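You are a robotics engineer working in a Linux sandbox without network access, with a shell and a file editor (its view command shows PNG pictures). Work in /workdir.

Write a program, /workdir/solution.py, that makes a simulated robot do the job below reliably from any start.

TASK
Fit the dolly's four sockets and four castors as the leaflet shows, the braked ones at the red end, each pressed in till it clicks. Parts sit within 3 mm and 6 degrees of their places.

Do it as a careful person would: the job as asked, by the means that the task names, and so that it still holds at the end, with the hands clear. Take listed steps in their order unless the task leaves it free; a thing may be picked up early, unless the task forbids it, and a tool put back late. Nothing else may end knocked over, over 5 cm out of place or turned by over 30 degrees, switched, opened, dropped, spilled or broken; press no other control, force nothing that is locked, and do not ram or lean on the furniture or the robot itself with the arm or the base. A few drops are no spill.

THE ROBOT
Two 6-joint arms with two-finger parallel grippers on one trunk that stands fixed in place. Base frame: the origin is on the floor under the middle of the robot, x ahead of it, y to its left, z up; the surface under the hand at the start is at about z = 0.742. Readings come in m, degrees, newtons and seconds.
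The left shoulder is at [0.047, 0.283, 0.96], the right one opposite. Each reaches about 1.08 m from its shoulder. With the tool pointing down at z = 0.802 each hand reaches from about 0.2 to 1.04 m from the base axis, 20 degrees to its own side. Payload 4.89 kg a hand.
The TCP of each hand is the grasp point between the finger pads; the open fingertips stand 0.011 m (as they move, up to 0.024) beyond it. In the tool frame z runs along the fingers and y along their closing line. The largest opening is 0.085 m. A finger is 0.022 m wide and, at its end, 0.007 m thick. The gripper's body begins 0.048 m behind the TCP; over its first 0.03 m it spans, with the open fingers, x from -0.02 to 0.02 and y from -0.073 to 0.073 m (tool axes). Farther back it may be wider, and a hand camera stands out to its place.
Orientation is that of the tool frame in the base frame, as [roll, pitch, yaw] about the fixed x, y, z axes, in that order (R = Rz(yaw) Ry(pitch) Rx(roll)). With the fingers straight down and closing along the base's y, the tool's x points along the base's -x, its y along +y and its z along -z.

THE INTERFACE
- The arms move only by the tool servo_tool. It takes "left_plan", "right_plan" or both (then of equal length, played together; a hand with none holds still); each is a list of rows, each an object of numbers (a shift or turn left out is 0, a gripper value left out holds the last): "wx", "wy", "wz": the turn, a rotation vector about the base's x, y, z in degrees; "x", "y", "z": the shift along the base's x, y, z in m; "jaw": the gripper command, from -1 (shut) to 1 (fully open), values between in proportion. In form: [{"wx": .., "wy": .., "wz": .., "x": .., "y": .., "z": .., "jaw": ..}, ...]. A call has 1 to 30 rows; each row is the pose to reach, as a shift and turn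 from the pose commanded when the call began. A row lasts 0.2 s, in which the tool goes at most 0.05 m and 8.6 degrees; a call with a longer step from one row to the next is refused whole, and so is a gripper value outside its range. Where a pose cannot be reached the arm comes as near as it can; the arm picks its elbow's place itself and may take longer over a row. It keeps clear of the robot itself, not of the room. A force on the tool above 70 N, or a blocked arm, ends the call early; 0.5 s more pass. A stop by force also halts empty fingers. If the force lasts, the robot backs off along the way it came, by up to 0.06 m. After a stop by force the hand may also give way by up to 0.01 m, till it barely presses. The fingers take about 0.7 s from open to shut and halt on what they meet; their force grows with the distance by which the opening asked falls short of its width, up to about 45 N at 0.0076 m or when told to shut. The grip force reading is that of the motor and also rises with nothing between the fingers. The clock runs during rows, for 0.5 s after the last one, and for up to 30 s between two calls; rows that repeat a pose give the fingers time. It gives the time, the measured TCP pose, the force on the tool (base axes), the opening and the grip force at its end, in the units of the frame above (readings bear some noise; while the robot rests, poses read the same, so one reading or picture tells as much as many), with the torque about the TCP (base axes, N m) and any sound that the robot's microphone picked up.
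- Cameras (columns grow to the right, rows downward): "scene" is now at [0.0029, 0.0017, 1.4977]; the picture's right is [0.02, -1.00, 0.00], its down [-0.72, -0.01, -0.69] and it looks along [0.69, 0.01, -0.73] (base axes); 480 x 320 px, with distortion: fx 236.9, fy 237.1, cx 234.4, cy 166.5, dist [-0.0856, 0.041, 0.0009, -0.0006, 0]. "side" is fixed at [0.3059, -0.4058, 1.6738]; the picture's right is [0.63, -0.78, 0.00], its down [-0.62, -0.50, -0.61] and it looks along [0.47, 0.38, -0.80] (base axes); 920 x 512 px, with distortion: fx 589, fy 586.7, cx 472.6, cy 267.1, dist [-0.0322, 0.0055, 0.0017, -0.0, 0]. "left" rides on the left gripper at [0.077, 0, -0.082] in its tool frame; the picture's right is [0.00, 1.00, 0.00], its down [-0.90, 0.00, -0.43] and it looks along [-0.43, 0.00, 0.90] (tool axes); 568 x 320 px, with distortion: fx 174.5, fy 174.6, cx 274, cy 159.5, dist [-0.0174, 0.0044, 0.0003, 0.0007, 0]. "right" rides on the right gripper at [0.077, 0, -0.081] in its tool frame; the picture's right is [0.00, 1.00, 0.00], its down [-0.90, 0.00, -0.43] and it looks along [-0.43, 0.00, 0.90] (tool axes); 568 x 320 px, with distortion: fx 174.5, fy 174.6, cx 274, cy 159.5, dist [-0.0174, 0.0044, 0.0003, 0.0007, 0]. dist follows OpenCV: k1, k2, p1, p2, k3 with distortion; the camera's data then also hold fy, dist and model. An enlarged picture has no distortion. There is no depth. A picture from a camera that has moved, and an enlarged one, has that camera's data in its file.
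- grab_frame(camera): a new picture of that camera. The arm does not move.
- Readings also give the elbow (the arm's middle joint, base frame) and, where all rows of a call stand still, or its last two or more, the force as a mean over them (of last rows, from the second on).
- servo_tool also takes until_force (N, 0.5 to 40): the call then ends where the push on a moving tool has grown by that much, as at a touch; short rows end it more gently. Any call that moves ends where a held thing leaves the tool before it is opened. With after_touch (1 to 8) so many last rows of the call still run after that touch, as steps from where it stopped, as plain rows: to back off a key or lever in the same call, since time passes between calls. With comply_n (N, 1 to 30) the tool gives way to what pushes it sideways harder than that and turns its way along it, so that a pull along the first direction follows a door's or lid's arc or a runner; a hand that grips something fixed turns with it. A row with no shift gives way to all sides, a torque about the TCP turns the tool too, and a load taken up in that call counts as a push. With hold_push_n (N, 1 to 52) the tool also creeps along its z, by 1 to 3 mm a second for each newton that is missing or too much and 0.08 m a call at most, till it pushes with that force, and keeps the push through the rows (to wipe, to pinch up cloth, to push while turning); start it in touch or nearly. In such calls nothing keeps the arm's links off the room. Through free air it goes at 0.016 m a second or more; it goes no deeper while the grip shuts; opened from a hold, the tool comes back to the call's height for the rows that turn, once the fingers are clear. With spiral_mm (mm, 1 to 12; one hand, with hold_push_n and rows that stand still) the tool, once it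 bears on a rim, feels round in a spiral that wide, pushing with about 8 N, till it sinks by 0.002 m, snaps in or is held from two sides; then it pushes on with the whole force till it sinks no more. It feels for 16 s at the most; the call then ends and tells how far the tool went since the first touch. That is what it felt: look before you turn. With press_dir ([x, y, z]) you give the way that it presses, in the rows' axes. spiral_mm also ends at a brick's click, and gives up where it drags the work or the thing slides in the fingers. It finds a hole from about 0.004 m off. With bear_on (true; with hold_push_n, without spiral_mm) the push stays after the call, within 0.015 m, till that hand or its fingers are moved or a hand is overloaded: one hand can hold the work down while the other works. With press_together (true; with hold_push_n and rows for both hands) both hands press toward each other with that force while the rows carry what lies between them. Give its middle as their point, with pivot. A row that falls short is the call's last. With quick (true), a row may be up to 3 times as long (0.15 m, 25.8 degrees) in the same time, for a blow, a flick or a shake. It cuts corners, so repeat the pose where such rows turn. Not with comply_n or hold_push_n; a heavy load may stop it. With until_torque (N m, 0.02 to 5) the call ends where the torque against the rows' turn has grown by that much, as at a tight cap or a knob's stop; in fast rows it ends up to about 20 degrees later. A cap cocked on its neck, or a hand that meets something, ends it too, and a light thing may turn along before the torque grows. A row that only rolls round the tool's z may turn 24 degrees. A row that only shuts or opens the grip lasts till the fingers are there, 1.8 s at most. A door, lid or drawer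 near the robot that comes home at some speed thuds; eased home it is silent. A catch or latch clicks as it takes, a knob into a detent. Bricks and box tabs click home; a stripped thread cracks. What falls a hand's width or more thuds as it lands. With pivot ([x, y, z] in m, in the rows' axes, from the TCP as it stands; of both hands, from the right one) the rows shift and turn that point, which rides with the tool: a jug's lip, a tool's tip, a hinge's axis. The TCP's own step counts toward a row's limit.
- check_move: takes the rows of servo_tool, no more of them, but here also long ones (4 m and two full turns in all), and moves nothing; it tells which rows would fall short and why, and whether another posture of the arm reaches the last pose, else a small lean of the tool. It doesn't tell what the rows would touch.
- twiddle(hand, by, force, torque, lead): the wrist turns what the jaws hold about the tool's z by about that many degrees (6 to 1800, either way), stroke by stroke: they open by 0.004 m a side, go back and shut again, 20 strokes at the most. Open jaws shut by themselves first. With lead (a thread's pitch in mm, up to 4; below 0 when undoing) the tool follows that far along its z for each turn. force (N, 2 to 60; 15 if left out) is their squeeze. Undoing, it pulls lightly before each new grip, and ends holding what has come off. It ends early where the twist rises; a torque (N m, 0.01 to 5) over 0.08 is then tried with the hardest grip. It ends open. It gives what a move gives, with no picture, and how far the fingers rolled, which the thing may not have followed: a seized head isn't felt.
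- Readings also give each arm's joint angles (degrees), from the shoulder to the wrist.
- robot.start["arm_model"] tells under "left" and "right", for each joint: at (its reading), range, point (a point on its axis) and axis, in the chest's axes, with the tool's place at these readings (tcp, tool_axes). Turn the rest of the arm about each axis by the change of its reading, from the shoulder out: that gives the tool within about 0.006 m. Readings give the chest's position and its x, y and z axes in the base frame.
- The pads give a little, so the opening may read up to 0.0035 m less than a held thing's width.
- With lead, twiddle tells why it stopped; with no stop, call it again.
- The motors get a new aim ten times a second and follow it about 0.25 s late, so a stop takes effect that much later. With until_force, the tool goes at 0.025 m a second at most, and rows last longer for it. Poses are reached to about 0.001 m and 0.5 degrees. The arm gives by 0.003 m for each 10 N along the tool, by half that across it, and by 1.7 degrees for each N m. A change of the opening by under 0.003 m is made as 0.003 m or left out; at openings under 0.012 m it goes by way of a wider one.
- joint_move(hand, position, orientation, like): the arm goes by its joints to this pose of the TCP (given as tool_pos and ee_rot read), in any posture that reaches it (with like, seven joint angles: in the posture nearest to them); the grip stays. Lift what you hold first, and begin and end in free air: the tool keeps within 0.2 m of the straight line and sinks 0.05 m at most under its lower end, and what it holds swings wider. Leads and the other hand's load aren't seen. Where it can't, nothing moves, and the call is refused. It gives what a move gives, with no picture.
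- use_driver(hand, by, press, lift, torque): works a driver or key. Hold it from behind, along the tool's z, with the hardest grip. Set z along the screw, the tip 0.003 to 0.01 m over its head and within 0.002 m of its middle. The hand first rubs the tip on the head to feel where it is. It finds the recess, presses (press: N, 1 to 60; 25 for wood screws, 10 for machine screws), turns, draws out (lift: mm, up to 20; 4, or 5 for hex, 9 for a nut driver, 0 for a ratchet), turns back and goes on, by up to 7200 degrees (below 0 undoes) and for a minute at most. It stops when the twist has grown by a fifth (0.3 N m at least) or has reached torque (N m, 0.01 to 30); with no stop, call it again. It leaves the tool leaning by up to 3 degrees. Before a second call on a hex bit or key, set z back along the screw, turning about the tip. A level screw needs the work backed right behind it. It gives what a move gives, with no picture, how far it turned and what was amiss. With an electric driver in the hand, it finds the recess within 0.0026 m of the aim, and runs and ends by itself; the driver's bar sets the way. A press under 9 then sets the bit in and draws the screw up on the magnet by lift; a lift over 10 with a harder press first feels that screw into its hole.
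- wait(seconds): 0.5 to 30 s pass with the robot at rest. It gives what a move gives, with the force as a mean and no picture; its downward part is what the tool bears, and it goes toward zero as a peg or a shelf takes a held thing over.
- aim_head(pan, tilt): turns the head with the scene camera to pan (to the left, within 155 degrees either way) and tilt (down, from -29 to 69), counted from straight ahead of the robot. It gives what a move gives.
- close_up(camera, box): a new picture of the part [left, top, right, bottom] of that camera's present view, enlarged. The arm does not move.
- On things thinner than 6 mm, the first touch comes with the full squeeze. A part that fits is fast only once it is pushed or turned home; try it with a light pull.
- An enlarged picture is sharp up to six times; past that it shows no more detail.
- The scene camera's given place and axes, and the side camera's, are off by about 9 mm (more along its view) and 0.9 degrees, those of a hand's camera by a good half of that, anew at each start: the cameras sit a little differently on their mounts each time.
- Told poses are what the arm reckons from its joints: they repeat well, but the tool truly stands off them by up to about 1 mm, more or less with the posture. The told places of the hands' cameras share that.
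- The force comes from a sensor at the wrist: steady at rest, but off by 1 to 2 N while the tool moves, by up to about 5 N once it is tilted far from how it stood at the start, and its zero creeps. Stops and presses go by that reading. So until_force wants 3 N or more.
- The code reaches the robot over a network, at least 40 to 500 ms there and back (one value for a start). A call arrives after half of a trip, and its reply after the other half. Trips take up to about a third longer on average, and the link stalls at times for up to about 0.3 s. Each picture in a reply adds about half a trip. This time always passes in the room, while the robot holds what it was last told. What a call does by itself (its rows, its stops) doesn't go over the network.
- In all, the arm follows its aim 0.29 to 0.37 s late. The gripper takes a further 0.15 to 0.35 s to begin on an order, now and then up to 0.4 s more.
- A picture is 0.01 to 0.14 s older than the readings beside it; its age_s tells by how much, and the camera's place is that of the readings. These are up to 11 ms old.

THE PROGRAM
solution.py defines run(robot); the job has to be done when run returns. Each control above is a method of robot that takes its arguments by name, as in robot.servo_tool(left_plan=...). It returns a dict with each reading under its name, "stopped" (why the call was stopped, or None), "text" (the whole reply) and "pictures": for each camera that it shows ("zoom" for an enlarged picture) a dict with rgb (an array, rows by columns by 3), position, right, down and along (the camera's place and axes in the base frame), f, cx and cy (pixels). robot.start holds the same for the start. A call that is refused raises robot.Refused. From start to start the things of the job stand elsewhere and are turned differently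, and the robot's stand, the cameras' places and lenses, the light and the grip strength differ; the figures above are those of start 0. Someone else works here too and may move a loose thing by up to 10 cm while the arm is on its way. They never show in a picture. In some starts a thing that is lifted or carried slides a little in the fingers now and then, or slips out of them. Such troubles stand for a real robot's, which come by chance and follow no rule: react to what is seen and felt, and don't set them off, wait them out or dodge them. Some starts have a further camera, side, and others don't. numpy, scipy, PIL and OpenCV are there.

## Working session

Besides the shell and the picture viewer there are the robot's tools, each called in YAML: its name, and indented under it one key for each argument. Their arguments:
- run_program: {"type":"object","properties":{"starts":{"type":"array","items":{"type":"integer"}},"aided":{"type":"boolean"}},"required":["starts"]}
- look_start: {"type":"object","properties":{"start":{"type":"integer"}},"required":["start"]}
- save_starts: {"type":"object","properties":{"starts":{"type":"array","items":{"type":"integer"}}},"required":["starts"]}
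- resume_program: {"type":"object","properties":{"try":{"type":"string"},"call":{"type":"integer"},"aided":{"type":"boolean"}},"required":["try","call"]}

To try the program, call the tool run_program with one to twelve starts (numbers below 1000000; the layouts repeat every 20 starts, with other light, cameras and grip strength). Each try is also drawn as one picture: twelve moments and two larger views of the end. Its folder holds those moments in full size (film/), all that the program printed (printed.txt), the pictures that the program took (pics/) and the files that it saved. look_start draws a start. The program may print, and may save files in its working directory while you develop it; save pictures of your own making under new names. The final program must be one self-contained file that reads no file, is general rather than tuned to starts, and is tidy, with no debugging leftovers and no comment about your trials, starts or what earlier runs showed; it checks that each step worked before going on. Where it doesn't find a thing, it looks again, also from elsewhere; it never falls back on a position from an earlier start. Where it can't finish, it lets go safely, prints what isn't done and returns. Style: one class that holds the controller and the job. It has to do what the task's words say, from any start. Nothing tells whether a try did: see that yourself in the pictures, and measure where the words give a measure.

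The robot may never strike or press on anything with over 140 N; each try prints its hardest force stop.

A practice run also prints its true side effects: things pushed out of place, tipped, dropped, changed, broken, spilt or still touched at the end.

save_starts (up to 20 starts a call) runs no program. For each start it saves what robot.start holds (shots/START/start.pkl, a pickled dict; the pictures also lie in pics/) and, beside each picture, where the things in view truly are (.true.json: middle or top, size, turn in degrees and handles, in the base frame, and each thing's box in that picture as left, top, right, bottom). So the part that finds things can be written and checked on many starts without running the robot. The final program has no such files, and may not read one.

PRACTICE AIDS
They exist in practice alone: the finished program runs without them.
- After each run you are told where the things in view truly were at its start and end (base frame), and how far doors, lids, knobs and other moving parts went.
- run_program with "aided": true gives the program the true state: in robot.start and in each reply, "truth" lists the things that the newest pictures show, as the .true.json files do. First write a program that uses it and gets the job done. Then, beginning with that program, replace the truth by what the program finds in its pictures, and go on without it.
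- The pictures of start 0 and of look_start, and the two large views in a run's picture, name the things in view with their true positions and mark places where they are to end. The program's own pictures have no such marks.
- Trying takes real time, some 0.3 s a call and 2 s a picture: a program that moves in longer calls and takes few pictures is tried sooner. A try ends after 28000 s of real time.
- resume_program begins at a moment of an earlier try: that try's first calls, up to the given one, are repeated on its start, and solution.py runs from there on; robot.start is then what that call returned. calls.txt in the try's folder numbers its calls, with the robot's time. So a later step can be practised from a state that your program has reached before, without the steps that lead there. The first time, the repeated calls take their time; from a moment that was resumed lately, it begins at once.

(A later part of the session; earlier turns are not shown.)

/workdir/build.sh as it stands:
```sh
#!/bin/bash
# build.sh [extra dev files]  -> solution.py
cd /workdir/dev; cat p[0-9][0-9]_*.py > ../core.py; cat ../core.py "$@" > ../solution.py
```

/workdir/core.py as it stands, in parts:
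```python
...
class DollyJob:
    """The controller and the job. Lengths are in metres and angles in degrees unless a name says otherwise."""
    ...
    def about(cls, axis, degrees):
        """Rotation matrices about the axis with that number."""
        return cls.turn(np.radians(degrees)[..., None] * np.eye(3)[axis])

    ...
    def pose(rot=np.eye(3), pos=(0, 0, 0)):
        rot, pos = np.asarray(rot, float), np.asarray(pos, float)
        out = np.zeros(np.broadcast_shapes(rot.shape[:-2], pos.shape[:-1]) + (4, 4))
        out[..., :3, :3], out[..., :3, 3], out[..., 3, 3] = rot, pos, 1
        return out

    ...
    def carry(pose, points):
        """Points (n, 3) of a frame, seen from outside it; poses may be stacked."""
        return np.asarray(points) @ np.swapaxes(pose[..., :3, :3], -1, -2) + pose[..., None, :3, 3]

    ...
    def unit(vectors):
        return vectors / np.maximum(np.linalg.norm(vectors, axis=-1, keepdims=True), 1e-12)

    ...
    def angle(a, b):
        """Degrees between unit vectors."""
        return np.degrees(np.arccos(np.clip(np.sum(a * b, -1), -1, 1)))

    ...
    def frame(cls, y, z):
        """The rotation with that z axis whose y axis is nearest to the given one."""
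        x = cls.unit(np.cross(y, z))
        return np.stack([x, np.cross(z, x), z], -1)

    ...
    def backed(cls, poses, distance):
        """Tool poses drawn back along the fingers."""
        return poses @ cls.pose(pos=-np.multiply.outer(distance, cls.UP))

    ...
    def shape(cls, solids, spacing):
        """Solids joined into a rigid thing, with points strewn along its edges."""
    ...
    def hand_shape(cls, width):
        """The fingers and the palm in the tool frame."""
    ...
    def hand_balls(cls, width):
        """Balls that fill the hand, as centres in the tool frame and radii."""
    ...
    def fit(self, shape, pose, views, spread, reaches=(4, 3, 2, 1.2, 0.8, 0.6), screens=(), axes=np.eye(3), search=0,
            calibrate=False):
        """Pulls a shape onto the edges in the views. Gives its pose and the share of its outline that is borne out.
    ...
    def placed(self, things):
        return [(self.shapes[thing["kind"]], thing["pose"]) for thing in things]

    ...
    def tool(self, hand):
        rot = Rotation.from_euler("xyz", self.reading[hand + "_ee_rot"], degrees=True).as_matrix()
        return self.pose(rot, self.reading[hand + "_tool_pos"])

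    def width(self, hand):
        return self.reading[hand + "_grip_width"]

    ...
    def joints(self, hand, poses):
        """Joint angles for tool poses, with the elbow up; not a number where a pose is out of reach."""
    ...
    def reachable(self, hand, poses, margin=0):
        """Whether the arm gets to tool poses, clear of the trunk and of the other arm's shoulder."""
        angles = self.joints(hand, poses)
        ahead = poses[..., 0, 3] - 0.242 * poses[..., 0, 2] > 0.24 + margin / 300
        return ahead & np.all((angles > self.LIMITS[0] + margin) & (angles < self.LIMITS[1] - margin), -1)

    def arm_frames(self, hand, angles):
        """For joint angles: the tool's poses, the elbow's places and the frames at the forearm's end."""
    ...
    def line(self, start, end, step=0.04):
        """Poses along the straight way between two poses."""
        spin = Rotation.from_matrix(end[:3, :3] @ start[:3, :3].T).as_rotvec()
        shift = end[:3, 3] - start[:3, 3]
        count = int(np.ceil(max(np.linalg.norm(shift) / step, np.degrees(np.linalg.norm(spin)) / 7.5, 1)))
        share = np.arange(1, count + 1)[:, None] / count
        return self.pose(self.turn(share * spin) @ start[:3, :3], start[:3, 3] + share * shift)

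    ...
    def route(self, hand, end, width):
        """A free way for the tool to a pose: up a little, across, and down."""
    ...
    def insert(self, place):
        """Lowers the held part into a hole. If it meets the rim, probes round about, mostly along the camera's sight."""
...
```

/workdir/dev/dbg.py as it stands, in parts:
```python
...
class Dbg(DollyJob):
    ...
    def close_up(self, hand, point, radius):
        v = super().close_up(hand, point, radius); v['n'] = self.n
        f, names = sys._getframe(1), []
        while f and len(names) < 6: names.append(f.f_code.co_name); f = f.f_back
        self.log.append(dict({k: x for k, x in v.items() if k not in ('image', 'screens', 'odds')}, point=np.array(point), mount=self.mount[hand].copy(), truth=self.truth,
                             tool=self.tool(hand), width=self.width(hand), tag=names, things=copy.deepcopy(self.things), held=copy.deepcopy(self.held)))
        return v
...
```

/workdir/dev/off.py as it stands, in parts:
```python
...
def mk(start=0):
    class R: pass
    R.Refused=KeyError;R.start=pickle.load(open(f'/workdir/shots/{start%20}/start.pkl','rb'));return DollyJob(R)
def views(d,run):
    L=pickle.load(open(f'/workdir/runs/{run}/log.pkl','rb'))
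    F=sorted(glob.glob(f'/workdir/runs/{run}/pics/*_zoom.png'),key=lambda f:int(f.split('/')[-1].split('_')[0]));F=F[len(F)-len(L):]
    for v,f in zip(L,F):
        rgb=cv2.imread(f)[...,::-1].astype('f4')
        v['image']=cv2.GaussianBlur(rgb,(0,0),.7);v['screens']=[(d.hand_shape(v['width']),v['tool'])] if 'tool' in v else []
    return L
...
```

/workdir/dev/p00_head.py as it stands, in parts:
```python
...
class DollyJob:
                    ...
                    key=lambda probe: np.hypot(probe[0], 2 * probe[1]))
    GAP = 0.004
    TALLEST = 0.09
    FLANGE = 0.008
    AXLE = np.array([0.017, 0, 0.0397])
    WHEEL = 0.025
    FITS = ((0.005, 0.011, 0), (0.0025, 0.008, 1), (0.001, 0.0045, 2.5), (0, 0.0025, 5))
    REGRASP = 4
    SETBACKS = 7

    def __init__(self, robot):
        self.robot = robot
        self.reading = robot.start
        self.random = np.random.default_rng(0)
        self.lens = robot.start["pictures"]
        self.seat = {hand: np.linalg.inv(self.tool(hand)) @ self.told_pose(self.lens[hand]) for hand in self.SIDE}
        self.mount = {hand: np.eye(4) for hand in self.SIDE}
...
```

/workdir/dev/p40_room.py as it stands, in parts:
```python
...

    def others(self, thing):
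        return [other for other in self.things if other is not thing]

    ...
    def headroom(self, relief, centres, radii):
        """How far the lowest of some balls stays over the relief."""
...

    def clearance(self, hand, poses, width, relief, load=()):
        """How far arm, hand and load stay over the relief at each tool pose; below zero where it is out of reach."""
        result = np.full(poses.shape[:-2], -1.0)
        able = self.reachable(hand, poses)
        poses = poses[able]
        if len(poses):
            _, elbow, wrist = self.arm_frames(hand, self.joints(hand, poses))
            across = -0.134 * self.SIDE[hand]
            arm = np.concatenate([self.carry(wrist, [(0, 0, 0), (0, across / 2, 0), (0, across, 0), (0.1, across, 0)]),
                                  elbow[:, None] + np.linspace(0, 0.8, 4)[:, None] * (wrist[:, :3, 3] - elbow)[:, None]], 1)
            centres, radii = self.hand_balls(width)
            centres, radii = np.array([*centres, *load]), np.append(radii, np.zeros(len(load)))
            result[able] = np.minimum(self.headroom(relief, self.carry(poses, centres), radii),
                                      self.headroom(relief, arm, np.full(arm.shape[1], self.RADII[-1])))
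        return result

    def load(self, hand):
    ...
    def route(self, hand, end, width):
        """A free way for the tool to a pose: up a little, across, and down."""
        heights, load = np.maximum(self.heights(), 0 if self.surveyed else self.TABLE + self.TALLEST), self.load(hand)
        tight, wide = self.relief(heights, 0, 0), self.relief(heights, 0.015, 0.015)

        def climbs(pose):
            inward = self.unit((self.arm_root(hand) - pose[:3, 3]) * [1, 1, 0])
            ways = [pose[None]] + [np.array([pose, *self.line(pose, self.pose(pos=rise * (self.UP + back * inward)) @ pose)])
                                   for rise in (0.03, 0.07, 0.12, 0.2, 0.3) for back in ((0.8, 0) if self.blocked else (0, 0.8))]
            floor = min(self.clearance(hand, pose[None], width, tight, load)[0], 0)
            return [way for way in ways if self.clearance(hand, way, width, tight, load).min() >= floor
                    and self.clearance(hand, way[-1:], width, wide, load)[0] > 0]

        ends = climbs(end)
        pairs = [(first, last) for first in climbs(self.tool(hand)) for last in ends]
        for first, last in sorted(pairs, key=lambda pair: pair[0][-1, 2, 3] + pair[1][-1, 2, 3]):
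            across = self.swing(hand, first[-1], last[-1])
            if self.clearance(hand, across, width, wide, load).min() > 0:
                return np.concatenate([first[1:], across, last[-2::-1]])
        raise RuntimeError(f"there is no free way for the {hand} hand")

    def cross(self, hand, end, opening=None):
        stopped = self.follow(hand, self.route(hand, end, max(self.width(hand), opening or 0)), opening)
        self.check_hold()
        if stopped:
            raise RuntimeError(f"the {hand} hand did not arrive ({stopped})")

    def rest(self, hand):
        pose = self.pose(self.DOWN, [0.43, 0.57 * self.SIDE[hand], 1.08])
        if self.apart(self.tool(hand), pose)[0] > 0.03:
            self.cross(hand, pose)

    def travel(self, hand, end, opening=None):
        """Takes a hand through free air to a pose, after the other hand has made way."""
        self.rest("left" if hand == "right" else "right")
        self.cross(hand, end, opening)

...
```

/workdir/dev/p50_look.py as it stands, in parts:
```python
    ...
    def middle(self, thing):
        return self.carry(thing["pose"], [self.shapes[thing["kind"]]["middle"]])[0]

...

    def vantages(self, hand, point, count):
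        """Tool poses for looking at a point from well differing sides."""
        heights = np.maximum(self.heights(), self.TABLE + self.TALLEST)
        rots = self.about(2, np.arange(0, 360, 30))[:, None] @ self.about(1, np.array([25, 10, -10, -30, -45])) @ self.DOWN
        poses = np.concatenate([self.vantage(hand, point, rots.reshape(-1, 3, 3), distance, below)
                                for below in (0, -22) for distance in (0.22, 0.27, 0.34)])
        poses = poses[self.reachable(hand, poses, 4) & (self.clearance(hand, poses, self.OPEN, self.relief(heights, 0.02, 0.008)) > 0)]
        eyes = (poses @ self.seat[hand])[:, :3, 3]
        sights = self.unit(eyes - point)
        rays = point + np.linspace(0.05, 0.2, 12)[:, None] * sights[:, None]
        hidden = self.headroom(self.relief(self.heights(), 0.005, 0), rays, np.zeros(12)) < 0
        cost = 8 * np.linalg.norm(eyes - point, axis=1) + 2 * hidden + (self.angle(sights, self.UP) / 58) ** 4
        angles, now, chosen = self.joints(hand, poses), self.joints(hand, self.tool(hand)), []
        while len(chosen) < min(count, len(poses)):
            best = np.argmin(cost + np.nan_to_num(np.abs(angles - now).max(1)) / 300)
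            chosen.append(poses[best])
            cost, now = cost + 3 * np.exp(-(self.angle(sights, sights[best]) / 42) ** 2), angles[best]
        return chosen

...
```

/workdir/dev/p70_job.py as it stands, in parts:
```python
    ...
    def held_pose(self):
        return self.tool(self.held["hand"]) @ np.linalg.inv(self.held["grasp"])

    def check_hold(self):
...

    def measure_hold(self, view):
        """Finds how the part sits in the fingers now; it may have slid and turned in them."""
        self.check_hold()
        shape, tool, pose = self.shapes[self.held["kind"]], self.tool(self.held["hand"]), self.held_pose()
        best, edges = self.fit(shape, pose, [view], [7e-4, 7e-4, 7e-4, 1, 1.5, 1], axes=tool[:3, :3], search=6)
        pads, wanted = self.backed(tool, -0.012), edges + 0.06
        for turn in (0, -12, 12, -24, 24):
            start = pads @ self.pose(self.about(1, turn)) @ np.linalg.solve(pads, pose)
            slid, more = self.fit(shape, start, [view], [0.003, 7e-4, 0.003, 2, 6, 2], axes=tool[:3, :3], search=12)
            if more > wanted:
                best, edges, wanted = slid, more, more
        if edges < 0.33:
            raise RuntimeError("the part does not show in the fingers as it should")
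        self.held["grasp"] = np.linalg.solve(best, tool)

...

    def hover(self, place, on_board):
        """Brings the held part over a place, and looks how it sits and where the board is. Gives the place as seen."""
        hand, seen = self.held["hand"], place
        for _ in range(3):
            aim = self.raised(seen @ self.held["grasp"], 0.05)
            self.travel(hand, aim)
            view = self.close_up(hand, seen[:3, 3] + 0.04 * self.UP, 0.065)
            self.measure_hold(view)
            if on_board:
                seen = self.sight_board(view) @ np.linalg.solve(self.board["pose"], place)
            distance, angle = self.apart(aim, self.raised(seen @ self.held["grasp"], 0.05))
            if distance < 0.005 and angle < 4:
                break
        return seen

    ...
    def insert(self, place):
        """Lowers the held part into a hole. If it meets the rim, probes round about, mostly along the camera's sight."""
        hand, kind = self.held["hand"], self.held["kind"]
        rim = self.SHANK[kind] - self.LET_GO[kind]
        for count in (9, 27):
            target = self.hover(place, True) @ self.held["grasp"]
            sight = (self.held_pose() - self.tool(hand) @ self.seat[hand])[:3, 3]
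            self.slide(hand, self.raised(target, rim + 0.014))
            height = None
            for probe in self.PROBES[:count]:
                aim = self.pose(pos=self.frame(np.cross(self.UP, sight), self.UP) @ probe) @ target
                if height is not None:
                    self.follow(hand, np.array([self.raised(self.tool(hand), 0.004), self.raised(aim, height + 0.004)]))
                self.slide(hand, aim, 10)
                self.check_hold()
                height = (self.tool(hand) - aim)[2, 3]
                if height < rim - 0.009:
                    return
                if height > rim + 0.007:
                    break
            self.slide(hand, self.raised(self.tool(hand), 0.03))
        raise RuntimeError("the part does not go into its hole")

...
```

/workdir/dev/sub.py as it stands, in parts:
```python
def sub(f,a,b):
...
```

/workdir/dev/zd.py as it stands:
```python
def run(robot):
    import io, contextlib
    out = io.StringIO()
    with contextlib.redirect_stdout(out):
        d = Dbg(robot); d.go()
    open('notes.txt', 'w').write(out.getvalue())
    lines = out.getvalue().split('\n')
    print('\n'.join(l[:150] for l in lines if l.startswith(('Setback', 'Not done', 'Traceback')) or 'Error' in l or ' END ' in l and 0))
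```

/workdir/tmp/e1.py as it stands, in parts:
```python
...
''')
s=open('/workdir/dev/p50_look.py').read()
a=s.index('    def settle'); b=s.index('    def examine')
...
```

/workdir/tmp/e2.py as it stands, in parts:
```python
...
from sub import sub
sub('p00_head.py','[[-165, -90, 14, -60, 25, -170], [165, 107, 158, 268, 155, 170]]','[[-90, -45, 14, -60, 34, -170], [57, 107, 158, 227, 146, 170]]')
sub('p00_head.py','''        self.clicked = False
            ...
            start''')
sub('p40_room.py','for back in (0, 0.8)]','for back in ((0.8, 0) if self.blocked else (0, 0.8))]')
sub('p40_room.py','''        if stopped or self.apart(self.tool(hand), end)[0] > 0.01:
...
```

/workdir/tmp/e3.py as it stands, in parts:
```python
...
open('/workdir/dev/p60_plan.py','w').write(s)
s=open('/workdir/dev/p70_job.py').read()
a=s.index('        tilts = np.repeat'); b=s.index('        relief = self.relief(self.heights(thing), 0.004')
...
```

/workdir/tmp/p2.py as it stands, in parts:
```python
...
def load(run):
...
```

View /workdir/tmp/a.png

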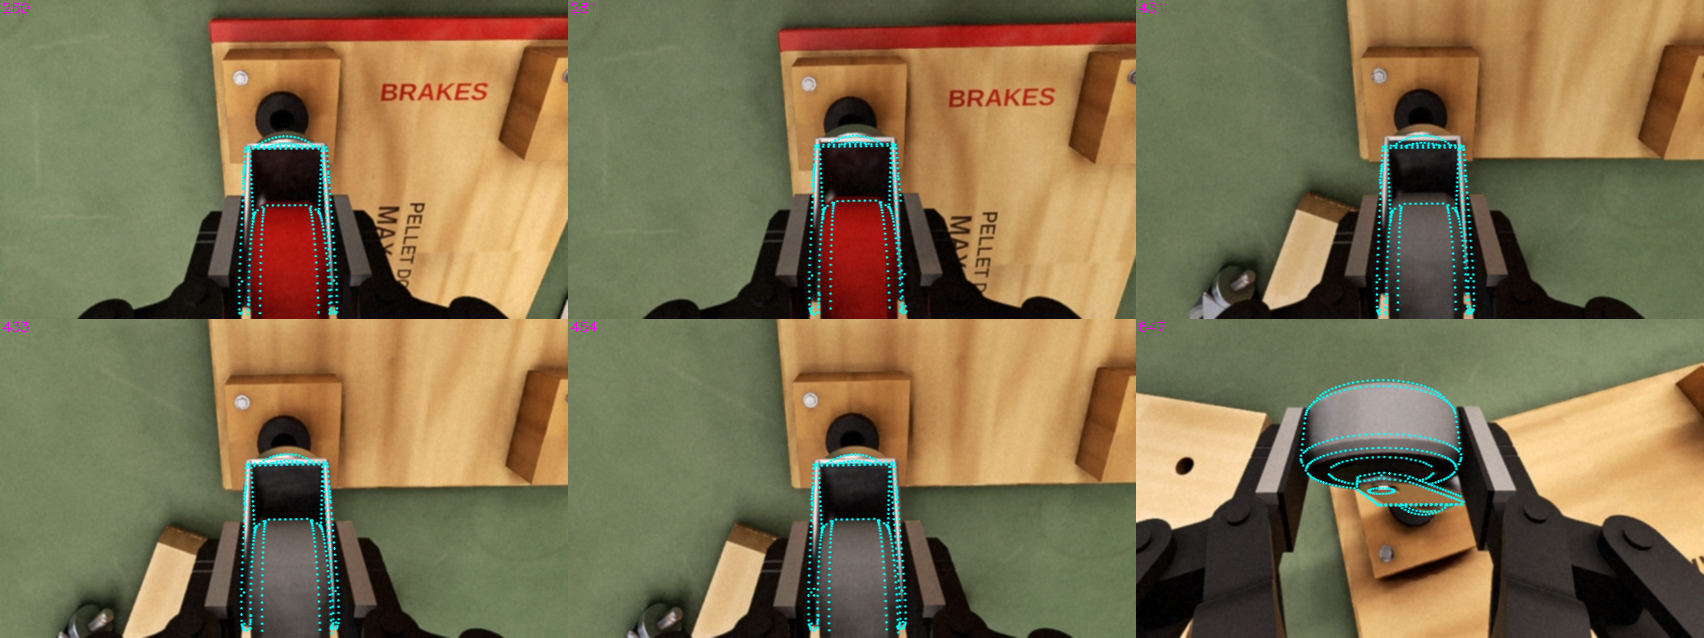

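```bash
cd /workdir; cat > tmp/k2.py <<'E'
import sys; sys.path.insert(0,'/workdir/dev')
from off import *
d=mk(18); L=views(d,'022_start518')
for v in L:
    if 'hover' in v['tag'] and v['held'] and v['n'] in (260,281,431,433,647,373,544):
        d.mount[v['camera']]=v['mount']; d.held=v['held']; d.things=v['things']; tool=v['tool']; shape=d.shapes[v['held']['kind']]
        P=tool@np.linalg.inv(v['held']['grasp'])
        t=min([t for t in v['truth'] if 'castor' in t['name'] and 'sock' not in t['name'] and 'hold' not in t['name']],key=lambda t:np.linalg.norm(np.array(t['centre'])-P[:3,3]))
        print(v['n'],'truth tilt',t['tilt'],t['centre'],'prior tilt',round(d.angle(P[:3,2],d.UP),1))
        pads=d.backed(tool,-0.012)
        for turn in range(-16,17,4):
            start=pads@d.pose(d.about(1,turn))@np.linalg.solve(pads,P)
            Q,e=d.fit(shape,start,[v],[0.004,7e-4,0.004,2,.05,2],axes=tool[:3,:3],search=12)
            z=tool[:3,:3].T@Q[:3,2]
            print('   ',turn,'tilt %.1f'%d.angle(Q[:3,2],d.UP),'e %.3f'%e,np.round(1000*(d.carry(Q,[shape['middle']])[0]-t['centre']),1), 'shift at pads',np.round(1000*(np.linalg.inv(pads)@Q@np.linalg.inv(P)@pads)[:3,3],1))
E
python tmp/k2.py
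```

```text
260 truth tilt 3 [0.607, 0.05, 0.864] prior tilt 0.2
    -16 tilt 16.0 e 0.534 [-0.2  2.3  7.2] shift at pads [ 2.5 -0.5  1. ]
    -12 tilt 12.0 e 0.551 [-0.5  2.3  8.4] shift at pads [ 2.4 -0.7 -1.2]
    -8 tilt 8.0 e 0.606 [ 0.6 -0.9  2.6] shift at pads [-1.1  0.2  3.8]
    -4 tilt 4.0 e 0.680 [ 0.8 -1.2  2. ] shift at pads [-1.5  0.3  3.5]
    0 tilt 0.1 e 0.584 [ 0.7 -1.5  1.4] shift at pads [-2.2  0.3  3.2]
    4 tilt 4.0 e 0.657 [0.3 0.5 0.7] shift at pads [-0.5  0.1  3.1]
    8 tilt 8.0 e 0.585 [ 0.3  0.  -0.4] shift at pads [-1.4  0.1  3.4]
    12 tilt 12.0 e 0.516 [ 0.3 -0.1 -1.7] shift at pads [-2.   0.1  3.9]
    16 tilt 16.0 e 0.467 [ 0.4  0.9 -2. ] shift at pads [-1.4  0.1  3.4]
281 truth tilt 11 [0.607, 0.05, 0.861] prior tilt 0.2
    -16 tilt 15.9 e 0.566 [1.5 2.  6.4] shift at pads [2.8 0.7 5.3]
    -12 tilt 11.9 e 0.595 [1.7 1.5 6.9] shift at pads [2.2 0.8 3.8]
    -8 tilt 7.9 e 0.589 [1.1 2.6 6.5] shift at pads [3.1 0.2 3.4]
    -4 tilt 3.9 e 0.598 [1.8 1.3 9.1] shift at pads [ 1.7  0.6 -0.3]
    0 tilt 0.2 e 0.639 [ 1.1 -0.1  5.2] shift at pads [-0.3  0.2  2.7]
    4 tilt 4.1 e 0.648 [ 0.8 -1.   2.5] shift at pads [-1.8 -0.   4.5]
    8 tilt 8.2 e 0.601 [1.3 1.  2.6] shift at pads [-0.3  0.2  3.6]
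    12 tilt 12.1 e 0.632 [0.8 1.1 1.4] shift at pads [-0.8 -0.   4. ]
    16 tilt 16.1 e 0.593 [ 0.5  0.7 -0.3] shift at pads [-1.9 -0.3  4.9]
373 truth tilt 1 [0.622, 0.056, 0.867] prior tilt 0.4
    -16 tilt 15.8 e 0.535 [0.6 2.4 2.7] shift at pads [ 4.  -0.9 -5.8]
    -12 tilt 11.8 e 0.560 [0.4 1.2 2.6] shift at pads [ 2.6 -0.2 -4.2]
    -8 tilt 7.8 e 0.614 [0.4 1.3 1.5] shift at pads [ 2.7 -0.3 -2.9]
    -4 tilt 4.0 e 0.653 [-0.   0.6  1.3] shift at pads [ 1.6 -0.1 -1.1]
    0 tilt 1.1 e 0.691 [0.7 1.  0.6] shift at pads [ 1.9 -0.1 -0.5]
    4 tilt 4.4 e 0.670 [ 1.2  1.2 -0.1] shift at pads [2.  0.1 0.4]
    8 tilt 8.3 e 0.625 [ 1.5  1.6 -0.7] shift at pads [ 2.2 -0.2  1.3]
    12 tilt 12.3 e 0.488 [ 2.5  2.3 -0.6] shift at pads [ 2.3 -0.5  1.2]
    16 tilt 16.3 e 0.454 [ 5.4  5.3 -2.7] shift at pads [ 5.5 -0.2 -0.2]
431 truth tilt 5 [0.599, -0.192, 0.86] prior tilt 0.3
    -16 tilt 16.2 e 0.531 [0.5 2.3 6.3] shift at pads [4.  0.2 3.6]
    -12 tilt 12.2 e 0.525 [0.8 1.6 6.4] shift at pads [3.  0.5 3.2]
    -8 tilt 8.2 e 0.566 [-0.1 -0.4  3.4] shift at pads [ 0.7 -0.2  5.7]
    -4 tilt 4.2 e 0.633 [ 0.  -1.5  1.8] shift at pads [-0.6  0.   7. ]
    0 tilt 0.3 e 0.636 [ 0.  -1.9  1.1] shift at pads [-1.3  0.   7.4]
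    4 tilt 3.8 e 0.615 [0.7 1.3 3.6] shift at pads [1.5 0.5 4.5]
    8 tilt 7.8 e 0.611 [-0.3 -0.7 -0.5] shift at pads [-0.9 -0.3  8.3]
    12 tilt 11.8 e 0.543 [-0.3 -0.9 -0.8] shift at pads [-1.4 -0.2  8.3]
    16 tilt 15.8 e 0.513 [-0.1 -0.7  1.3] shift at pads [-1.6 -0.1  5.9]
433 truth tilt 8 [0.599, -0.191, 0.867] prior tilt 0.2
    -16 tilt 15.9 e 0.544 [-0.3  1.1  1.5] shift at pads [ 4.5 -0.5  2.5]
    -12 tilt 11.9 e 0.580 [-0.2 -0.2  0.1] shift at pads [ 2.5 -0.5  3.2]
    -8 tilt 7.9 e 0.587 [-0.2 -0.1  2. ] shift at pads [ 2.  -0.4  0.8]
    -4 tilt 3.9 e 0.589 [ 0.  -1.4  0.4] shift at pads [-0.  -0.1  1.9]
    0 tilt 0.1 e 0.673 [-0.1 -1.6  0.2] shift at pads [-1.  -0.1  1.7]
    4 tilt 4.1 e 0.600 [-0.1 -2.  -0.5] shift at pads [-2.2 -0.2  2. ]
    8 tilt 8.1 e 0.617 [-0.1 -0.2 -0.8] shift at pads [-1.3 -0.2  2. ]
    12 tilt 12.1 e 0.603 [-0.3 -0.8 -2.2] shift at pads [-2.7 -0.4  3.2]
    16 tilt 16.1 e 0.496 [-0.4 -1.  -3.4] shift at pads [-3.9 -0.3  4.2]
544 truth tilt 0 [0.761, -0.176, 0.867] prior tilt 0.2
    -16 tilt 11.3 e 0.246 [3.6 4.2 2.6] shift at pads [7.6 0.7 6.7]
    -12 tilt 8.6 e 0.239 [4.  4.1 2.7] shift at pads [7.1 0.6 6. ]
    -8 tilt 4.0 e 0.392 [ 1.8 -2.2 -1.2] shift at pads [-1.6  0.3  4.3]
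    -4 tilt 2.5 e 0.526 [ 1.8 -1.8 -0.9] shift at pads [-1.7  0.3  3.6]
    0 tilt 0.4 e 0.701 [-0.2  0.1  1.3] shift at pads [-0.  -0.3  0.3]
    4 tilt 2.7 e 0.575 [1.5 1.5 1.3] shift at pads [ 0.7 -0.4  1.3]
    8 tilt 5.2 e 0.482 [3.7 2.9 1.9] shift at pads [1.6 0.6 2.5]
    12 tilt 8.7 e 0.427 [2.1 5.9 3.9] shift at pads [ 4.2 -1.2 -0.5]
    16 tilt 11.0 e 0.382 [5.1 4.  1.1] shift at pads [0.3 0.4 3.3]
647 truth tilt 4 [0.597, -0.19, 0.868] prior tilt 0.5
    -16 tilt 16.5 e 0.300 [-2.4 -0.4  3.2] shift at pads [5.7 1.4 4.6]
    -12 tilt 12.4 e 0.291 [-1.7 -1.2  2.5] shift at pads [4.1 0.2 3.1]
    -8 tilt 8.4 e 0.337 [-0.9 -2.2  3.1] shift at pads [ 3.4 -0.7  0.7]
    -4 tilt 4.4 e 0.440 [-1.2 -1.1 -2.9] shift at pads [-2.   0.2  3.4]
    0 tilt 2.3 e 0.601 [ 0.1 -0.4 -0.1] shift at pads [-0.9  0.8  0.2]
    4 tilt 3.8 e 0.503 [ 1.4 -0.6  5.7] shift at pads [ 3.   1.9 -4.9]
    8 tilt 7.8 e 0.436 [-5.8 -0.1 -2.3] shift at pads [-1.2  0.5  4.3]
    12 tilt 11.6 e 0.341 [-2.9 -1.2  3.4] shift at pads [ 1.2  0.1 -2. ]
    16 tilt 15.7 e 0.358 [-9.6  1.4 -0.3] shift at pads [0.8 0.7 5.4]
```

```bash
cd /workdir; cp -r dev tmp/dev_022; cat dev/sub.py; cd dev; python - <<'E'
from sub import sub
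sub('p40_room.py','''    def others(self, thing):
''','''    def obstacles(self, hand, least):
        """The height map with a least height. The other arm, while it holds a part, bars all room over and under it."""
        heights, other = np.maximum(self.heights(), least), self.OTHER[hand]
        if self.held and self.held["hand"] == other:
            centres, radii = self.balls(other, self.tool(other)[None], self.width(other))
            for (row, column), radius in zip((np.nan_to_num(centres[0, :, :2]) - self.AREA[0]) / self.CELL, radii):
                cv2.circle(heights, (int(column), int(row)), int((radius + 0.02) / self.CELL), 2.0, -1)
        return heights

    def others(self, thing):
''')
sub('p40_room.py','''    def clearance(self, hand, poses, width, relief, load=()):
        """How far arm, hand and load stay over the relief at each tool pose; below zero where it is out of reach."""
        result = np.full(poses.shape[:-2], -1.0)
        able = self.reachable(hand, poses)
        poses = poses[able]
        if len(poses):
            _, elbow, wrist = self.arm_frames(hand, self.joints(hand, poses))
            across = -0.134 * self.SIDE[hand]
            arm = np.concatenate([self.carry(wrist, [(0, 0, 0), (0, across / 2, 0), (0, across, 0), (0.1, across, 0)]),
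                                  elbow[:, None] + np.linspace(0, 0.8, 4)[:, None] * (wrist[:, :3, 3] - elbow)[:, None]], 1)
            centres, radii = self.hand_balls(width)
            centres, radii = np.array([*centres, *load]), np.append(radii, np.zeros(len(load)))
            result[able] = np.minimum(self.headroom(relief, self.carry(poses, centres), radii),
                                      self.headroom(relief, arm, np.full(arm.shape[1], self.RADII[-1])))
        return result
''','''    def balls(self, hand, poses, width, load=()):
        """Balls that fill hand, load, wrist and forearm at each tool pose, as centres and radii."""
        _, elbow, wrist = self.arm_frames(hand, self.joints(hand, poses))
        centres, radii = self.hand_balls(width)
        across = -0.134 * self.SIDE[hand]
        arm = np.concatenate([self.carry(wrist, [(0, 0, 0), (0, across / 2, 0), (0, across, 0), (0.1, across, 0)]),
                              elbow[:, None] + np.linspace(0, 0.8, 4)[:, None] * (wrist[:, :3, 3] - elbow)[:, None]], 1)
        return (np.concatenate([self.carry(poses, [*centres, *load]), arm], 1),
                np.concatenate([radii, np.zeros(len(load)), np.full(arm.shape[1], self.RADII[-1])]))

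    def clearance(self, hand, poses, width, relief, load=()):
        """How far arm, hand and load stay over the relief at each tool pose; below zero where it is out of reach."""
        result = np.full(poses.shape[:-2], -1.0)
        able = self.reachable(hand, poses)
        if able.any():
            result[able] = self.headroom(relief, *self.balls(hand, poses[able], width, load))
        return result
''')
sub('p40_room.py','''        heights, load = np.maximum(self.heights(), 0 if self.surveyed else self.TABLE + self.TALLEST), self.load(hand)
''','''        heights, load = self.obstacles(hand, 0 if self.surveyed else self.TABLE + self.TALLEST), self.load(hand)
''')
sub('p40_room.py','''        self.rest("left" if hand == "right" else "right")
''','''        self.rest(self.OTHER[hand])
''')
sub('p00_head.py','''    UP = np''','''    OTHER = {"left": "right", "right": "left"}
    UP = np''')
sub('p00_head.py','SETBACKS = 7','SETBACKS = 12')
sub('p50_look.py','''    def vantages(self, hand, point, count):
        """Tool poses for looking at a point from well differing sides."""
        heights = np.maximum(self.heights(), self.TABLE + self.TALLEST)
''','''    def vantages(self, hand, point, count, axis=UP, cone=58):
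        """Tool poses for looking at a point from well differing sides, best within a cone round an axis."""
        heights = self.obstacles(hand, self.TABLE + self.TALLEST)
''')
sub('p50_look.py','''2 * hidden + (self.angle(sights, self.UP) / 58) ** 4
''','''2 * hidden + (np.degrees(np.arccos(np.abs(sights @ axis))) / cone) ** 4
''')
sub('p70_job.py','''    def measure_hold(self, view):
        """Finds how the part sits in the fingers now; it may have slid and turned in them."""
        self.check_hold()
        shape, tool, pose = self.shapes[self.held["kind"]], self.tool(self.held["hand"]), self.held_pose()
        best, edges = self.fit(shape, pose, [view], [7e-4, 7e-4, 7e-4, 1, 1.5, 1], axes=tool[:3, :3], search=6)
''','''    def side_views(self):
        """A view of the held part from the other hand, along the closing line, if that hand can get there."""
        holder, hand = self.held["hand"], self.OTHER[self.held["hand"]]
        point, views = self.middle({"kind": self.held["kind"], "pose": self.held_pose()}), []
        for pose in self.vantages(hand, point, 1, self.tool(holder)[:3, 1], 40):
            with suppress(RuntimeError):
                self.cross(hand, pose, self.OPEN)
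                views.append(self.close_up(hand, point, 0.065))
                views[-1]["screens"] += [(self.hand_shape(self.width(holder)), self.tool(holder))] + self.placed(self.things)
        self.rest(hand)
        return views

    def measure_hold(self, views):
        """Finds how the part sits in the fingers now; it may have slid and turned in them. The hand's own view comes first."""
        self.check_hold()
        shape, tool, pose = self.shapes[self.held["kind"]], self.tool(self.held["hand"]), self.held_pose()
        best, edges = self.fit(shape, pose, views, [7e-4, 7e-4, 7e-4, 1, 1.5, 1], axes=tool[:3, :3], search=6)
''')
sub('p70_job.py','''self.fit(shape, start, [view], [0.003, 7e-4, 0.003, 2, 6, 2]''','''self.fit(shape, start, views, [0.003, 7e-4, 0.003, 2, 6, 2]''')
sub('p70_job.py','''    def hover(self, place, on_board):
''','''    def hover(self, place, on_board, from_side=False):
''')
sub('p70_job.py','''            view = self.close_up(hand, seen[:3, 3] + 0.04 * self.UP, 0.065)
            self.measure_hold(view)
''','''            more = self.side_views() if from_side else []
            view = self.close_up(hand, seen[:3, 3] + 0.04 * self.UP, 0.065)
            self.measure_hold([view] + more)
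''')
sub('p70_job.py','''        """Lowers the held part into a hole. If it meets the rim, probes round about, mostly along the camera's sight."""''',
'''        """Lowers the held part into a hole. If it meets the rim, probes round about, mostly across the closing line."""''')
sub('p70_job.py','''        for count in (9, 27):
            target = self.hover(place, True) @ self.held["grasp"]
            sight = (self.held_pose() - self.tool(hand) @ self.seat[hand])[:3, 3]
''','''        for count, from_side in ((7, False), (9, True), (27, True)):
            target = self.hover(place, True, from_side) @ self.held["grasp"]
''')
sub('p70_job.py','''self.frame(np.cross(self.UP, sight), self.UP) @ probe''','''self.frame(target[:3, 1], self.UP) @ probe''')
E
grep -n "measure_hold\|def hover\|def insert" dbg.py; cd ..; cat tmp/p2.py
```

```text
def sub(f,a,b):
    p='/workdir/dev/'+f; s=open(p).read(); assert s.count(a)==1,(f,a,s.count(a)); open(p,'w').write(s.replace(a,b))
68:    def measure_hold(self, *a):
70:        try: super().measure_hold(*a)
82:    def insert(self, *a):
import sys,copy; sys.path.insert(0,'/workdir/dev')
from off import *
def load(run):
    d=mk(int(run.split('start')[1])); M=pickle.load(open(f'/workdir/runs/{run}/marks.pkl','rb')); st=M[min(M)]
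    for k,v in st.items(): setattr(d,k,v)
    d.worktop=d.slab(st['worktop'][:len(st['worktop'])//2,:2]); return d
def sim(d):
    out=[];at={h:d.pose(d.DOWN,[0.43,0.57*s,1.08]) for h,s in d.SIDE.items()};rest=dict(at);d.tool=lambda h:at[h]
    for it in range(24):
        if not d.undone(): break
        try:
            m=d.next_move(d.undone()[0][0]);th=m['thing'];tb=d.grasps[th['kind']];h=m['hand']
            T=th['pose']@m['grasp'];T2=m['place']@m['place grasp']
            out.append('%s%s%.0f%s'%(th['kind'][0],h[0].upper(),m['cost'],'' if m['last'] else '~' if m['hole'] is not None else '_'))
            at[h]=rest[h]; d.route(h,d.backed(T,.07),m['opening'])
            if not (m['hole'] is not None and m['hole']==d.hole_of(th)):
                at[h]=d.raised(T,.045); keep=d.things; d.things=d.others(th); d.held={'hand':h,'kind':th['kind'],'grasp':m['place grasp']}
                try: d.route(h,d.raised(T2,.05),tb['width'][m['number']])
                finally: d.held=None; d.things=keep
            th['pose']=m['place'] if m['hole'] is not None else d.raised(m['place'],-d.GAP)
            at[h]=d.backed(T2,.06); d.route(h,rest[h],m['release'])
        except RuntimeError as e: out.append('!'+str(e)); break
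        if m['last']: th['fitted']=True;th['pose']=d.home(th['kind'],m['hole']);d.fitted[th['kind'],m['hole']]=th
    return ' '.join(out)
if __name__=='__main__':
  for run in sys.argv[1:]:
    t=time.time(); d=load(run); print(run,d.board['pose'][:2,3].round(2),sim(d),round(time.time()-t),flush=True)
```

```bash
cd /workdir/dev; python - <<'E'
from sub import sub
sub('p50_look.py','''        cost = 8 * np.linalg.norm(eyes - point, axis=1) + 2 * hidden + (np.degrees(np.arccos(np.abs(sights @ axis))) / cone) ** 4
''','''        askew = np.minimum(self.angle(sights, axis), self.angle(sights, -axis))
        cost = 8 * np.linalg.norm(eyes - point, axis=1) + 2 * hidden + (askew / cone) ** 4
''')
E
cd ..; ./build.sh dbg.py zd.py; cat > tmp/k3.py <<'E'
import sys,copy; sys.path.insert(0,'/workdir/dev')
from off import *
for run in sys.argv[1:]:
    d=mk(int(run.split('start')[1])); L=pickle.load(open(f'/workdir/runs/{run}/log.pkl','rb')); out=[]
    for i,v in enumerate(L):
        if v['tag'][:2]!=['hover','insert'] or L[i-1]['tag'][:1]==['hover']: continue
        h=v['camera']; o=d.OTHER[h]; d.held=v['held']; d.things=v['things']; d.surveyed=True
        at={h:v['tool'],o:d.pose(d.DOWN,[0.43,0.57*d.SIDE[o],1.08])}; rest=at[o]; d.tool=lambda h:at[h]; d.width=lambda x:v['width'] if x==h else .085
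        p=d.middle({'kind':d.held['kind'],'pose':d.held_pose()}); ax=at[h][:3,1]
        P=d.vantages(o,p,1,ax,40)
        if not P: out.append('none'); continue
        s=(P[0]@d.seat[o])[:3,3]-p; a=d.angle(d.unit(s),ax)
        r='%s%.0f/%.0f/%.0f'%(d.held['kind'][0],min(a,180-a),d.angle(d.unit(s),d.UP),100*np.linalg.norm(s))
        try: d.route(o,P[0],.085); at[o]=P[0]; d.route(o,rest,.085)
        except RuntimeError: r+='!'
        out.append(r)
    print(run,' '.join(out),flush=True)
E
python tmp/k3.py $(cd runs; ls -d 022*)
```

```text
022_start500 s20/71/34 s20/71/34 s20/71/34 s29/71/22 b20/71/34 b22/71/27 p20/71/34 p22/71/27
022_start501 s27/71/27 s27/71/27 s22/71/27 s27/71/27 b22/71/27 b20/70/27 p22/70/27 p20/71/27
022_start503 s24/70/27 s24/70/27 s47/70/27 s47/70/27 b19/70/27 b20/71/27 p19/70/27 p20/70/27
022_start504 s20/71/27 s20/71/27 s23/71/27 s19/71/27 b26/71/22 b23/71/27 b33/71/27 p27/71/27 p27/71/22
022_start509 s24/70/27 s24/70/27 s37/55/27 s25/70/22 b24/70/27 b19/70/27 p19/70/27 p30/70/22
022_start510 s22/70/27 s22/70/27 s44/70/34 s31/70/22 b21/70/27 b24/70/22 p22/70/27 p20/70/27
022_start512 s22/70/27 s22/70/27 s22/70/27 s22/70/27 b31/70/22 b20/70/27 p20/70/27 p20/70/27
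022_start514 s20/71/27 s20/71/27 s20/71/27 s32/71/34 b20/71/27 b19/71/22 p44/71/34 p39/71/27
022_start516 s28/71/27 s28/71/27 s31/71/22 s31/71/22 b21/70/27 b31/71/22 p20/70/27 p35/71/27
022_start517 s30/70/27 s30/70/27 s30/70/27 s21/70/27 b21/70/34 b29/70/22 p21/70/27 p40/55/27
022_start518 s20/70/34 s20/70/34 s20/70/27 s26/70/22 b37/70/27 b24/70/27 b13/70/22 p34/70/34 p27/70/22 p26/70/22 p23/70/27
022_start519 s21/70/27 s40/70/34 s21/70/27 s41/70/34 b30/70/22 b31/70/22 p40/70/34 p35/70/27
```

```bash
cd /workdir/dev; cat > force.py <<'E'

Dbg.force_nudge = {'socket': 1, 'braked': 7, 'plain': 7}
Dbg.hover = lambda self, place, on_board, from_side=False: DollyJob.hover(self, place, on_board, on_board)
E
cd ..; ./build.sh dbg.py force.py zd.py; python -c "import solution"
```

```text
(no output)
```

run_program:
  starts: [518,603,604,609,610,607]
  aided: true

```text
start 518: the program ran to its end; ended at 942 s after 395 calls; force stops 0; side effects: none; picture: runs/023_start518/film.png
truly, at the start (base frame, m): dolly board middle [0.687, -0.058, 0.763], turned -92.0 degrees; castor socket middle [0.56, 0.218, 0.758], turned -92.0 degrees; castor socket middle [0.797, 0.268, 0.773], turned 90.0 degrees; castor socket middle [0.668, 0.208, 0.758], turned -7.0 degrees; castor socket middle [0.738, 0.193, 0.773], turned -147.0 degrees; braked castor middle [0.549, -0.285, 0.788], turned -150.0 degrees; braked castor middle [0.802, -0.516, 0.756], turned -60.0 degrees; plain castor middle [0.619, -0.367, 0.789], turned -117.0 degrees; plain castor middle [0.435, -0.354, 0.757], turned -53.0 degrees; castor holder middle [0.558, -0.372, 0.754], turned -117.0 degrees; socket holder middle [0.729, 0.271, 0.756], turned -118.0 degrees
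truly, at the end (base frame, m): dolly board middle [0.689, -0.058, 0.763], turned -93.0 degrees; castor socket middle [0.779, 0.064, 0.776], turned 61.0 degrees; castor socket middle [0.768, -0.186, 0.776], turned -57.0 degrees; castor socket middle [0.598, -0.179, 0.776], turned -173.0 degrees; castor socket middle [0.609, 0.071, 0.776], turned 42.0 degrees; braked castor middle [0.778, 0.044, 0.815], turned -92.0 degrees; braked castor middle [0.608, 0.051, 0.815], turned -92.0 degrees; plain castor middle [0.598, -0.192, 0.815], turned -92.0 degrees; plain castor middle [0.767, -0.199, 0.815], turned -92.0 degrees; castor holder middle [0.558, -0.372, 0.754], turned -117.0 degrees
Setback: the part has slipped out of the fingers.
Setback: the part has slipped out of the fingers.

start 603: the program ran to its end; ended at 892 s after 374 calls; force stops 0; side effects: none; picture: runs/023_start603/film.png
truly, at the start (base frame, m): dolly board middle [0.674, 0.043, 0.763], turned 14.0 degrees; castor socket middle [0.564, 0.435, 0.758], turned 42.0 degrees; castor socket middle [0.787, 0.368, 0.773], turned 52.0 degrees; castor socket middle [0.686, 0.307, 0.773], turned -140.0 degrees; castor socket middle [0.767, 0.296, 0.773], turned -83.0 degrees; braked castor middle [0.693, -0.158, 0.757], turned -154.0 degrees; braked castor middle [0.77, -0.398, 0.756], turned 101.0 degrees; plain castor middle [0.892, -0.241, 0.757], turned 155.0 degrees; plain castor middle [0.655, -0.259, 0.757], turned -22.0 degrees; castor holder middle [0.774, -0.275, 0.754], turned -91.0 degrees; socket holder middle [0.729, 0.326, 0.756], turned -83.0 degrees
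truly, at the end (base frame, m): dolly board middle [0.674, 0.042, 0.763], turned 14.0 degrees; castor socket middle [0.816, -0.011, 0.776], turned -120.0 degrees; castor socket middle [0.776, 0.154, 0.776], turned -20.0 degrees; castor socket middle [0.573, -0.07, 0.776], turned 147.0 degrees; castor socket middle [0.533, 0.095, 0.776], turned -100.0 degrees; braked castor middle [0.592, -0.066, 0.815], turned 14.0 degrees; braked castor middle [0.552, 0.1, 0.815], turned 14.0 degrees; plain castor middle [0.788, 0.157, 0.815], turned 14.0 degrees; plain castor middle [0.828, -0.008, 0.815], turned 13.0 degrees

start 604: the program ran to its end; ended at 1028 s after 408 calls; force stops 0; side effects: none; picture: runs/023_start604/film.png
truly, at the start (base frame, m): dolly board middle [0.837, -0.012, 0.763], turned -177.0 degrees; castor socket middle [0.691, 0.313, 0.758], turned -156.0 degrees; castor socket middle [0.923, 0.257, 0.773], turned -104.0 degrees; castor socket middle [0.682, 0.196, 0.758], turned 168.0 degrees; castor socket middle [0.874, 0.186, 0.773], turned -73.0 degrees; braked castor middle [0.724, -0.225, 0.756], turned 172.0 degrees; braked castor middle [0.758, -0.455, 0.756], turned -80.0 degrees; plain castor middle [0.902, -0.162, 0.758], turned -66.0 degrees; plain castor middle [0.586, -0.255, 0.757], turned 121.0 degrees; castor holder middle [0.862, -0.28, 0.754], turned -81.0 degrees; socket holder middle [0.882, 0.232, 0.756], turned -104.0 degrees
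truly, at the end (base frame, m): dolly board middle [0.839, -0.012, 0.763], turned -177.0 degrees; castor socket middle [0.959, 0.08, 0.776], turned 9.0 degrees; castor socket middle [0.969, -0.09, 0.776], turned -73.0 degrees; castor socket middle [0.719, -0.104, 0.776], turned 57.0 degrees; castor socket middle [0.709, 0.065, 0.776], turned -150.0 degrees; braked castor middle [0.949, -0.091, 0.815], turned -177.0 degrees; braked castor middle [0.939, 0.079, 0.815], turned -176.0 degrees; plain castor middle [0.696, 0.064, 0.815], turned -177.0 degrees; plain castor middle [0.706, -0.105, 0.815], turned -177.0 degrees

start 609: the program ran to its end; ended at 1018 s after 385 calls; force stops 0; side effects: none; picture: runs/023_start609/film.png
truly, at the start (base frame, m): dolly board middle [0.641, 0.038, 0.763], turned 14.0 degrees; castor socket middle [0.676, 0.329, 0.773], turned -93.0 degrees; castor socket middle [0.74, 0.395, 0.758], turned 23.0 degrees; castor socket middle [0.621, 0.254, 0.758], turned -20.0 degrees; castor socket middle [0.812, 0.254, 0.753], turned 99.0 degrees; braked castor middle [0.606, -0.24, 0.789], turned -123.0 degrees; braked castor middle [0.847, -0.475, 0.756], turned -42.0 degrees; plain castor middle [0.845, -0.329, 0.757], turned -26.0 degrees; plain castor middle [0.532, -0.349, 0.757], turned 35.0 degrees; castor holder middle [0.637, -0.288, 0.754], turned -123.0 degrees; socket holder middle [0.724, 0.29, 0.756], turned -93.0 degrees
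truly, at the end (base frame, m): dolly board middle [0.64, 0.039, 0.763], turned 14.0 degrees; castor socket middle [0.782, -0.014, 0.776], turned -141.0 degrees; castor socket middle [0.498, 0.091, 0.776], turned 106.0 degrees; castor socket middle [0.539, -0.074, 0.776], turned 120.0 degrees; castor socket middle [0.741, 0.151, 0.776], turned -151.0 degrees; braked castor middle [0.559, -0.069, 0.815], turned 14.0 degrees; braked castor middle [0.518, 0.096, 0.815], turned 14.0 degrees; plain castor middle [0.794, -0.011, 0.815], turned 14.0 degrees; plain castor middle [0.753, 0.154, 0.815], turned 14.0 degrees

start 610: the program ran to its end; ended at 908 s after 344 calls; force stops 0; side effects: none; picture: runs/023_start610/film.png
truly, at the start (base frame, m): dolly board middle [0.665, -0.039, 0.763], turned 20.0 degrees; castor socket middle [0.649, 0.343, 0.758], turned -77.0 degrees; castor socket middle [0.725, 0.332, 0.758], turned -108.0 degrees; castor socket middle [0.593, 0.224, 0.758], turned -173.0 degrees; castor socket middle [0.776, 0.154, 0.754], turned 91.0 degrees; braked castor middle [0.778, -0.289, 0.756], turned -45.0 degrees; braked castor middle [0.761, -0.476, 0.789], turned -110.0 degrees; plain castor middle [0.833, -0.337, 0.777], turned -104.0 degrees; plain castor middle [0.498, -0.317, 0.757], turned 137.0 degrees; castor holder middle [0.735, -0.397, 0.754], turned -110.0 degrees; socket holder middle [0.67, 0.235, 0.756], turned -90.0 degrees
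truly, at the end (base frame, m): dolly board middle [0.666, -0.039, 0.763], turned 21.0 degrees; castor socket middle [0.812, -0.075, 0.776], turned -73.0 degrees; castor socket middle [0.519, -0.003, 0.776], turned -173.0 degrees; castor socket middle [0.578, -0.162, 0.776], turned 4.0 degrees; castor socket middle [0.753, 0.085, 0.776], turned 107.0 degrees; braked castor middle [0.537, 0.004, 0.815], turned 21.0 degrees; braked castor middle [0.597, -0.156, 0.815], turned 20.0 degrees; plain castor middle [0.825, -0.07, 0.815], turned 21.0 degrees; plain castor middle [0.765, 0.089, 0.815], turned 21.0 degrees

start 607: the program ran to its end; ended at 911 s after 376 calls; force stops 0; side effects: none; picture: runs/023_start607/film.png
truly, at the start (base frame, m): dolly board middle [0.76, 0.04, 0.763], turned -70.0 degrees; castor socket middle [0.687, 0.422, 0.758], turned -73.0 degrees; castor socket middle [0.789, 0.431, 0.758], turned -83.0 degrees; castor socket middle [0.697, 0.271, 0.773], turned 83.0 degrees; castor socket middle [0.803, 0.334, 0.753], turned 125.0 degrees; braked castor middle [0.696, -0.301, 0.789], turned -72.0 degrees; braked castor middle [0.89, -0.322, 0.757], turned -97.0 degrees; plain castor middle [0.826, -0.241, 0.789], turned 159.0 degrees; plain castor middle [0.642, -0.461, 0.757], turned -88.0 degrees; socket holder middle [0.72, 0.335, 0.756], turned -90.0 degrees; castor holder middle [0.753, -0.307, 0.754], turned -72.0 degrees
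truly, at the end (base frame, m): dolly board middle [0.76, 0.04, 0.763], turned -70.0 degrees; castor socket middle [0.797, 0.186, 0.776], turned 2.0 degrees; castor socket middle [0.638, 0.128, 0.776], turned -25.0 degrees; castor socket middle [0.723, -0.107, 0.776], turned 49.0 degrees; castor socket middle [0.883, -0.048, 0.776], turned 96.0 degrees; braked castor middle [0.645, 0.109, 0.815], turned -69.0 degrees; braked castor middle [0.804, 0.168, 0.815], turned -70.0 degrees; plain castor middle [0.728, -0.119, 0.815], turned -70.0 degrees; plain castor middle [0.888, -0.061, 0.815], turned -70.0 degrees
```

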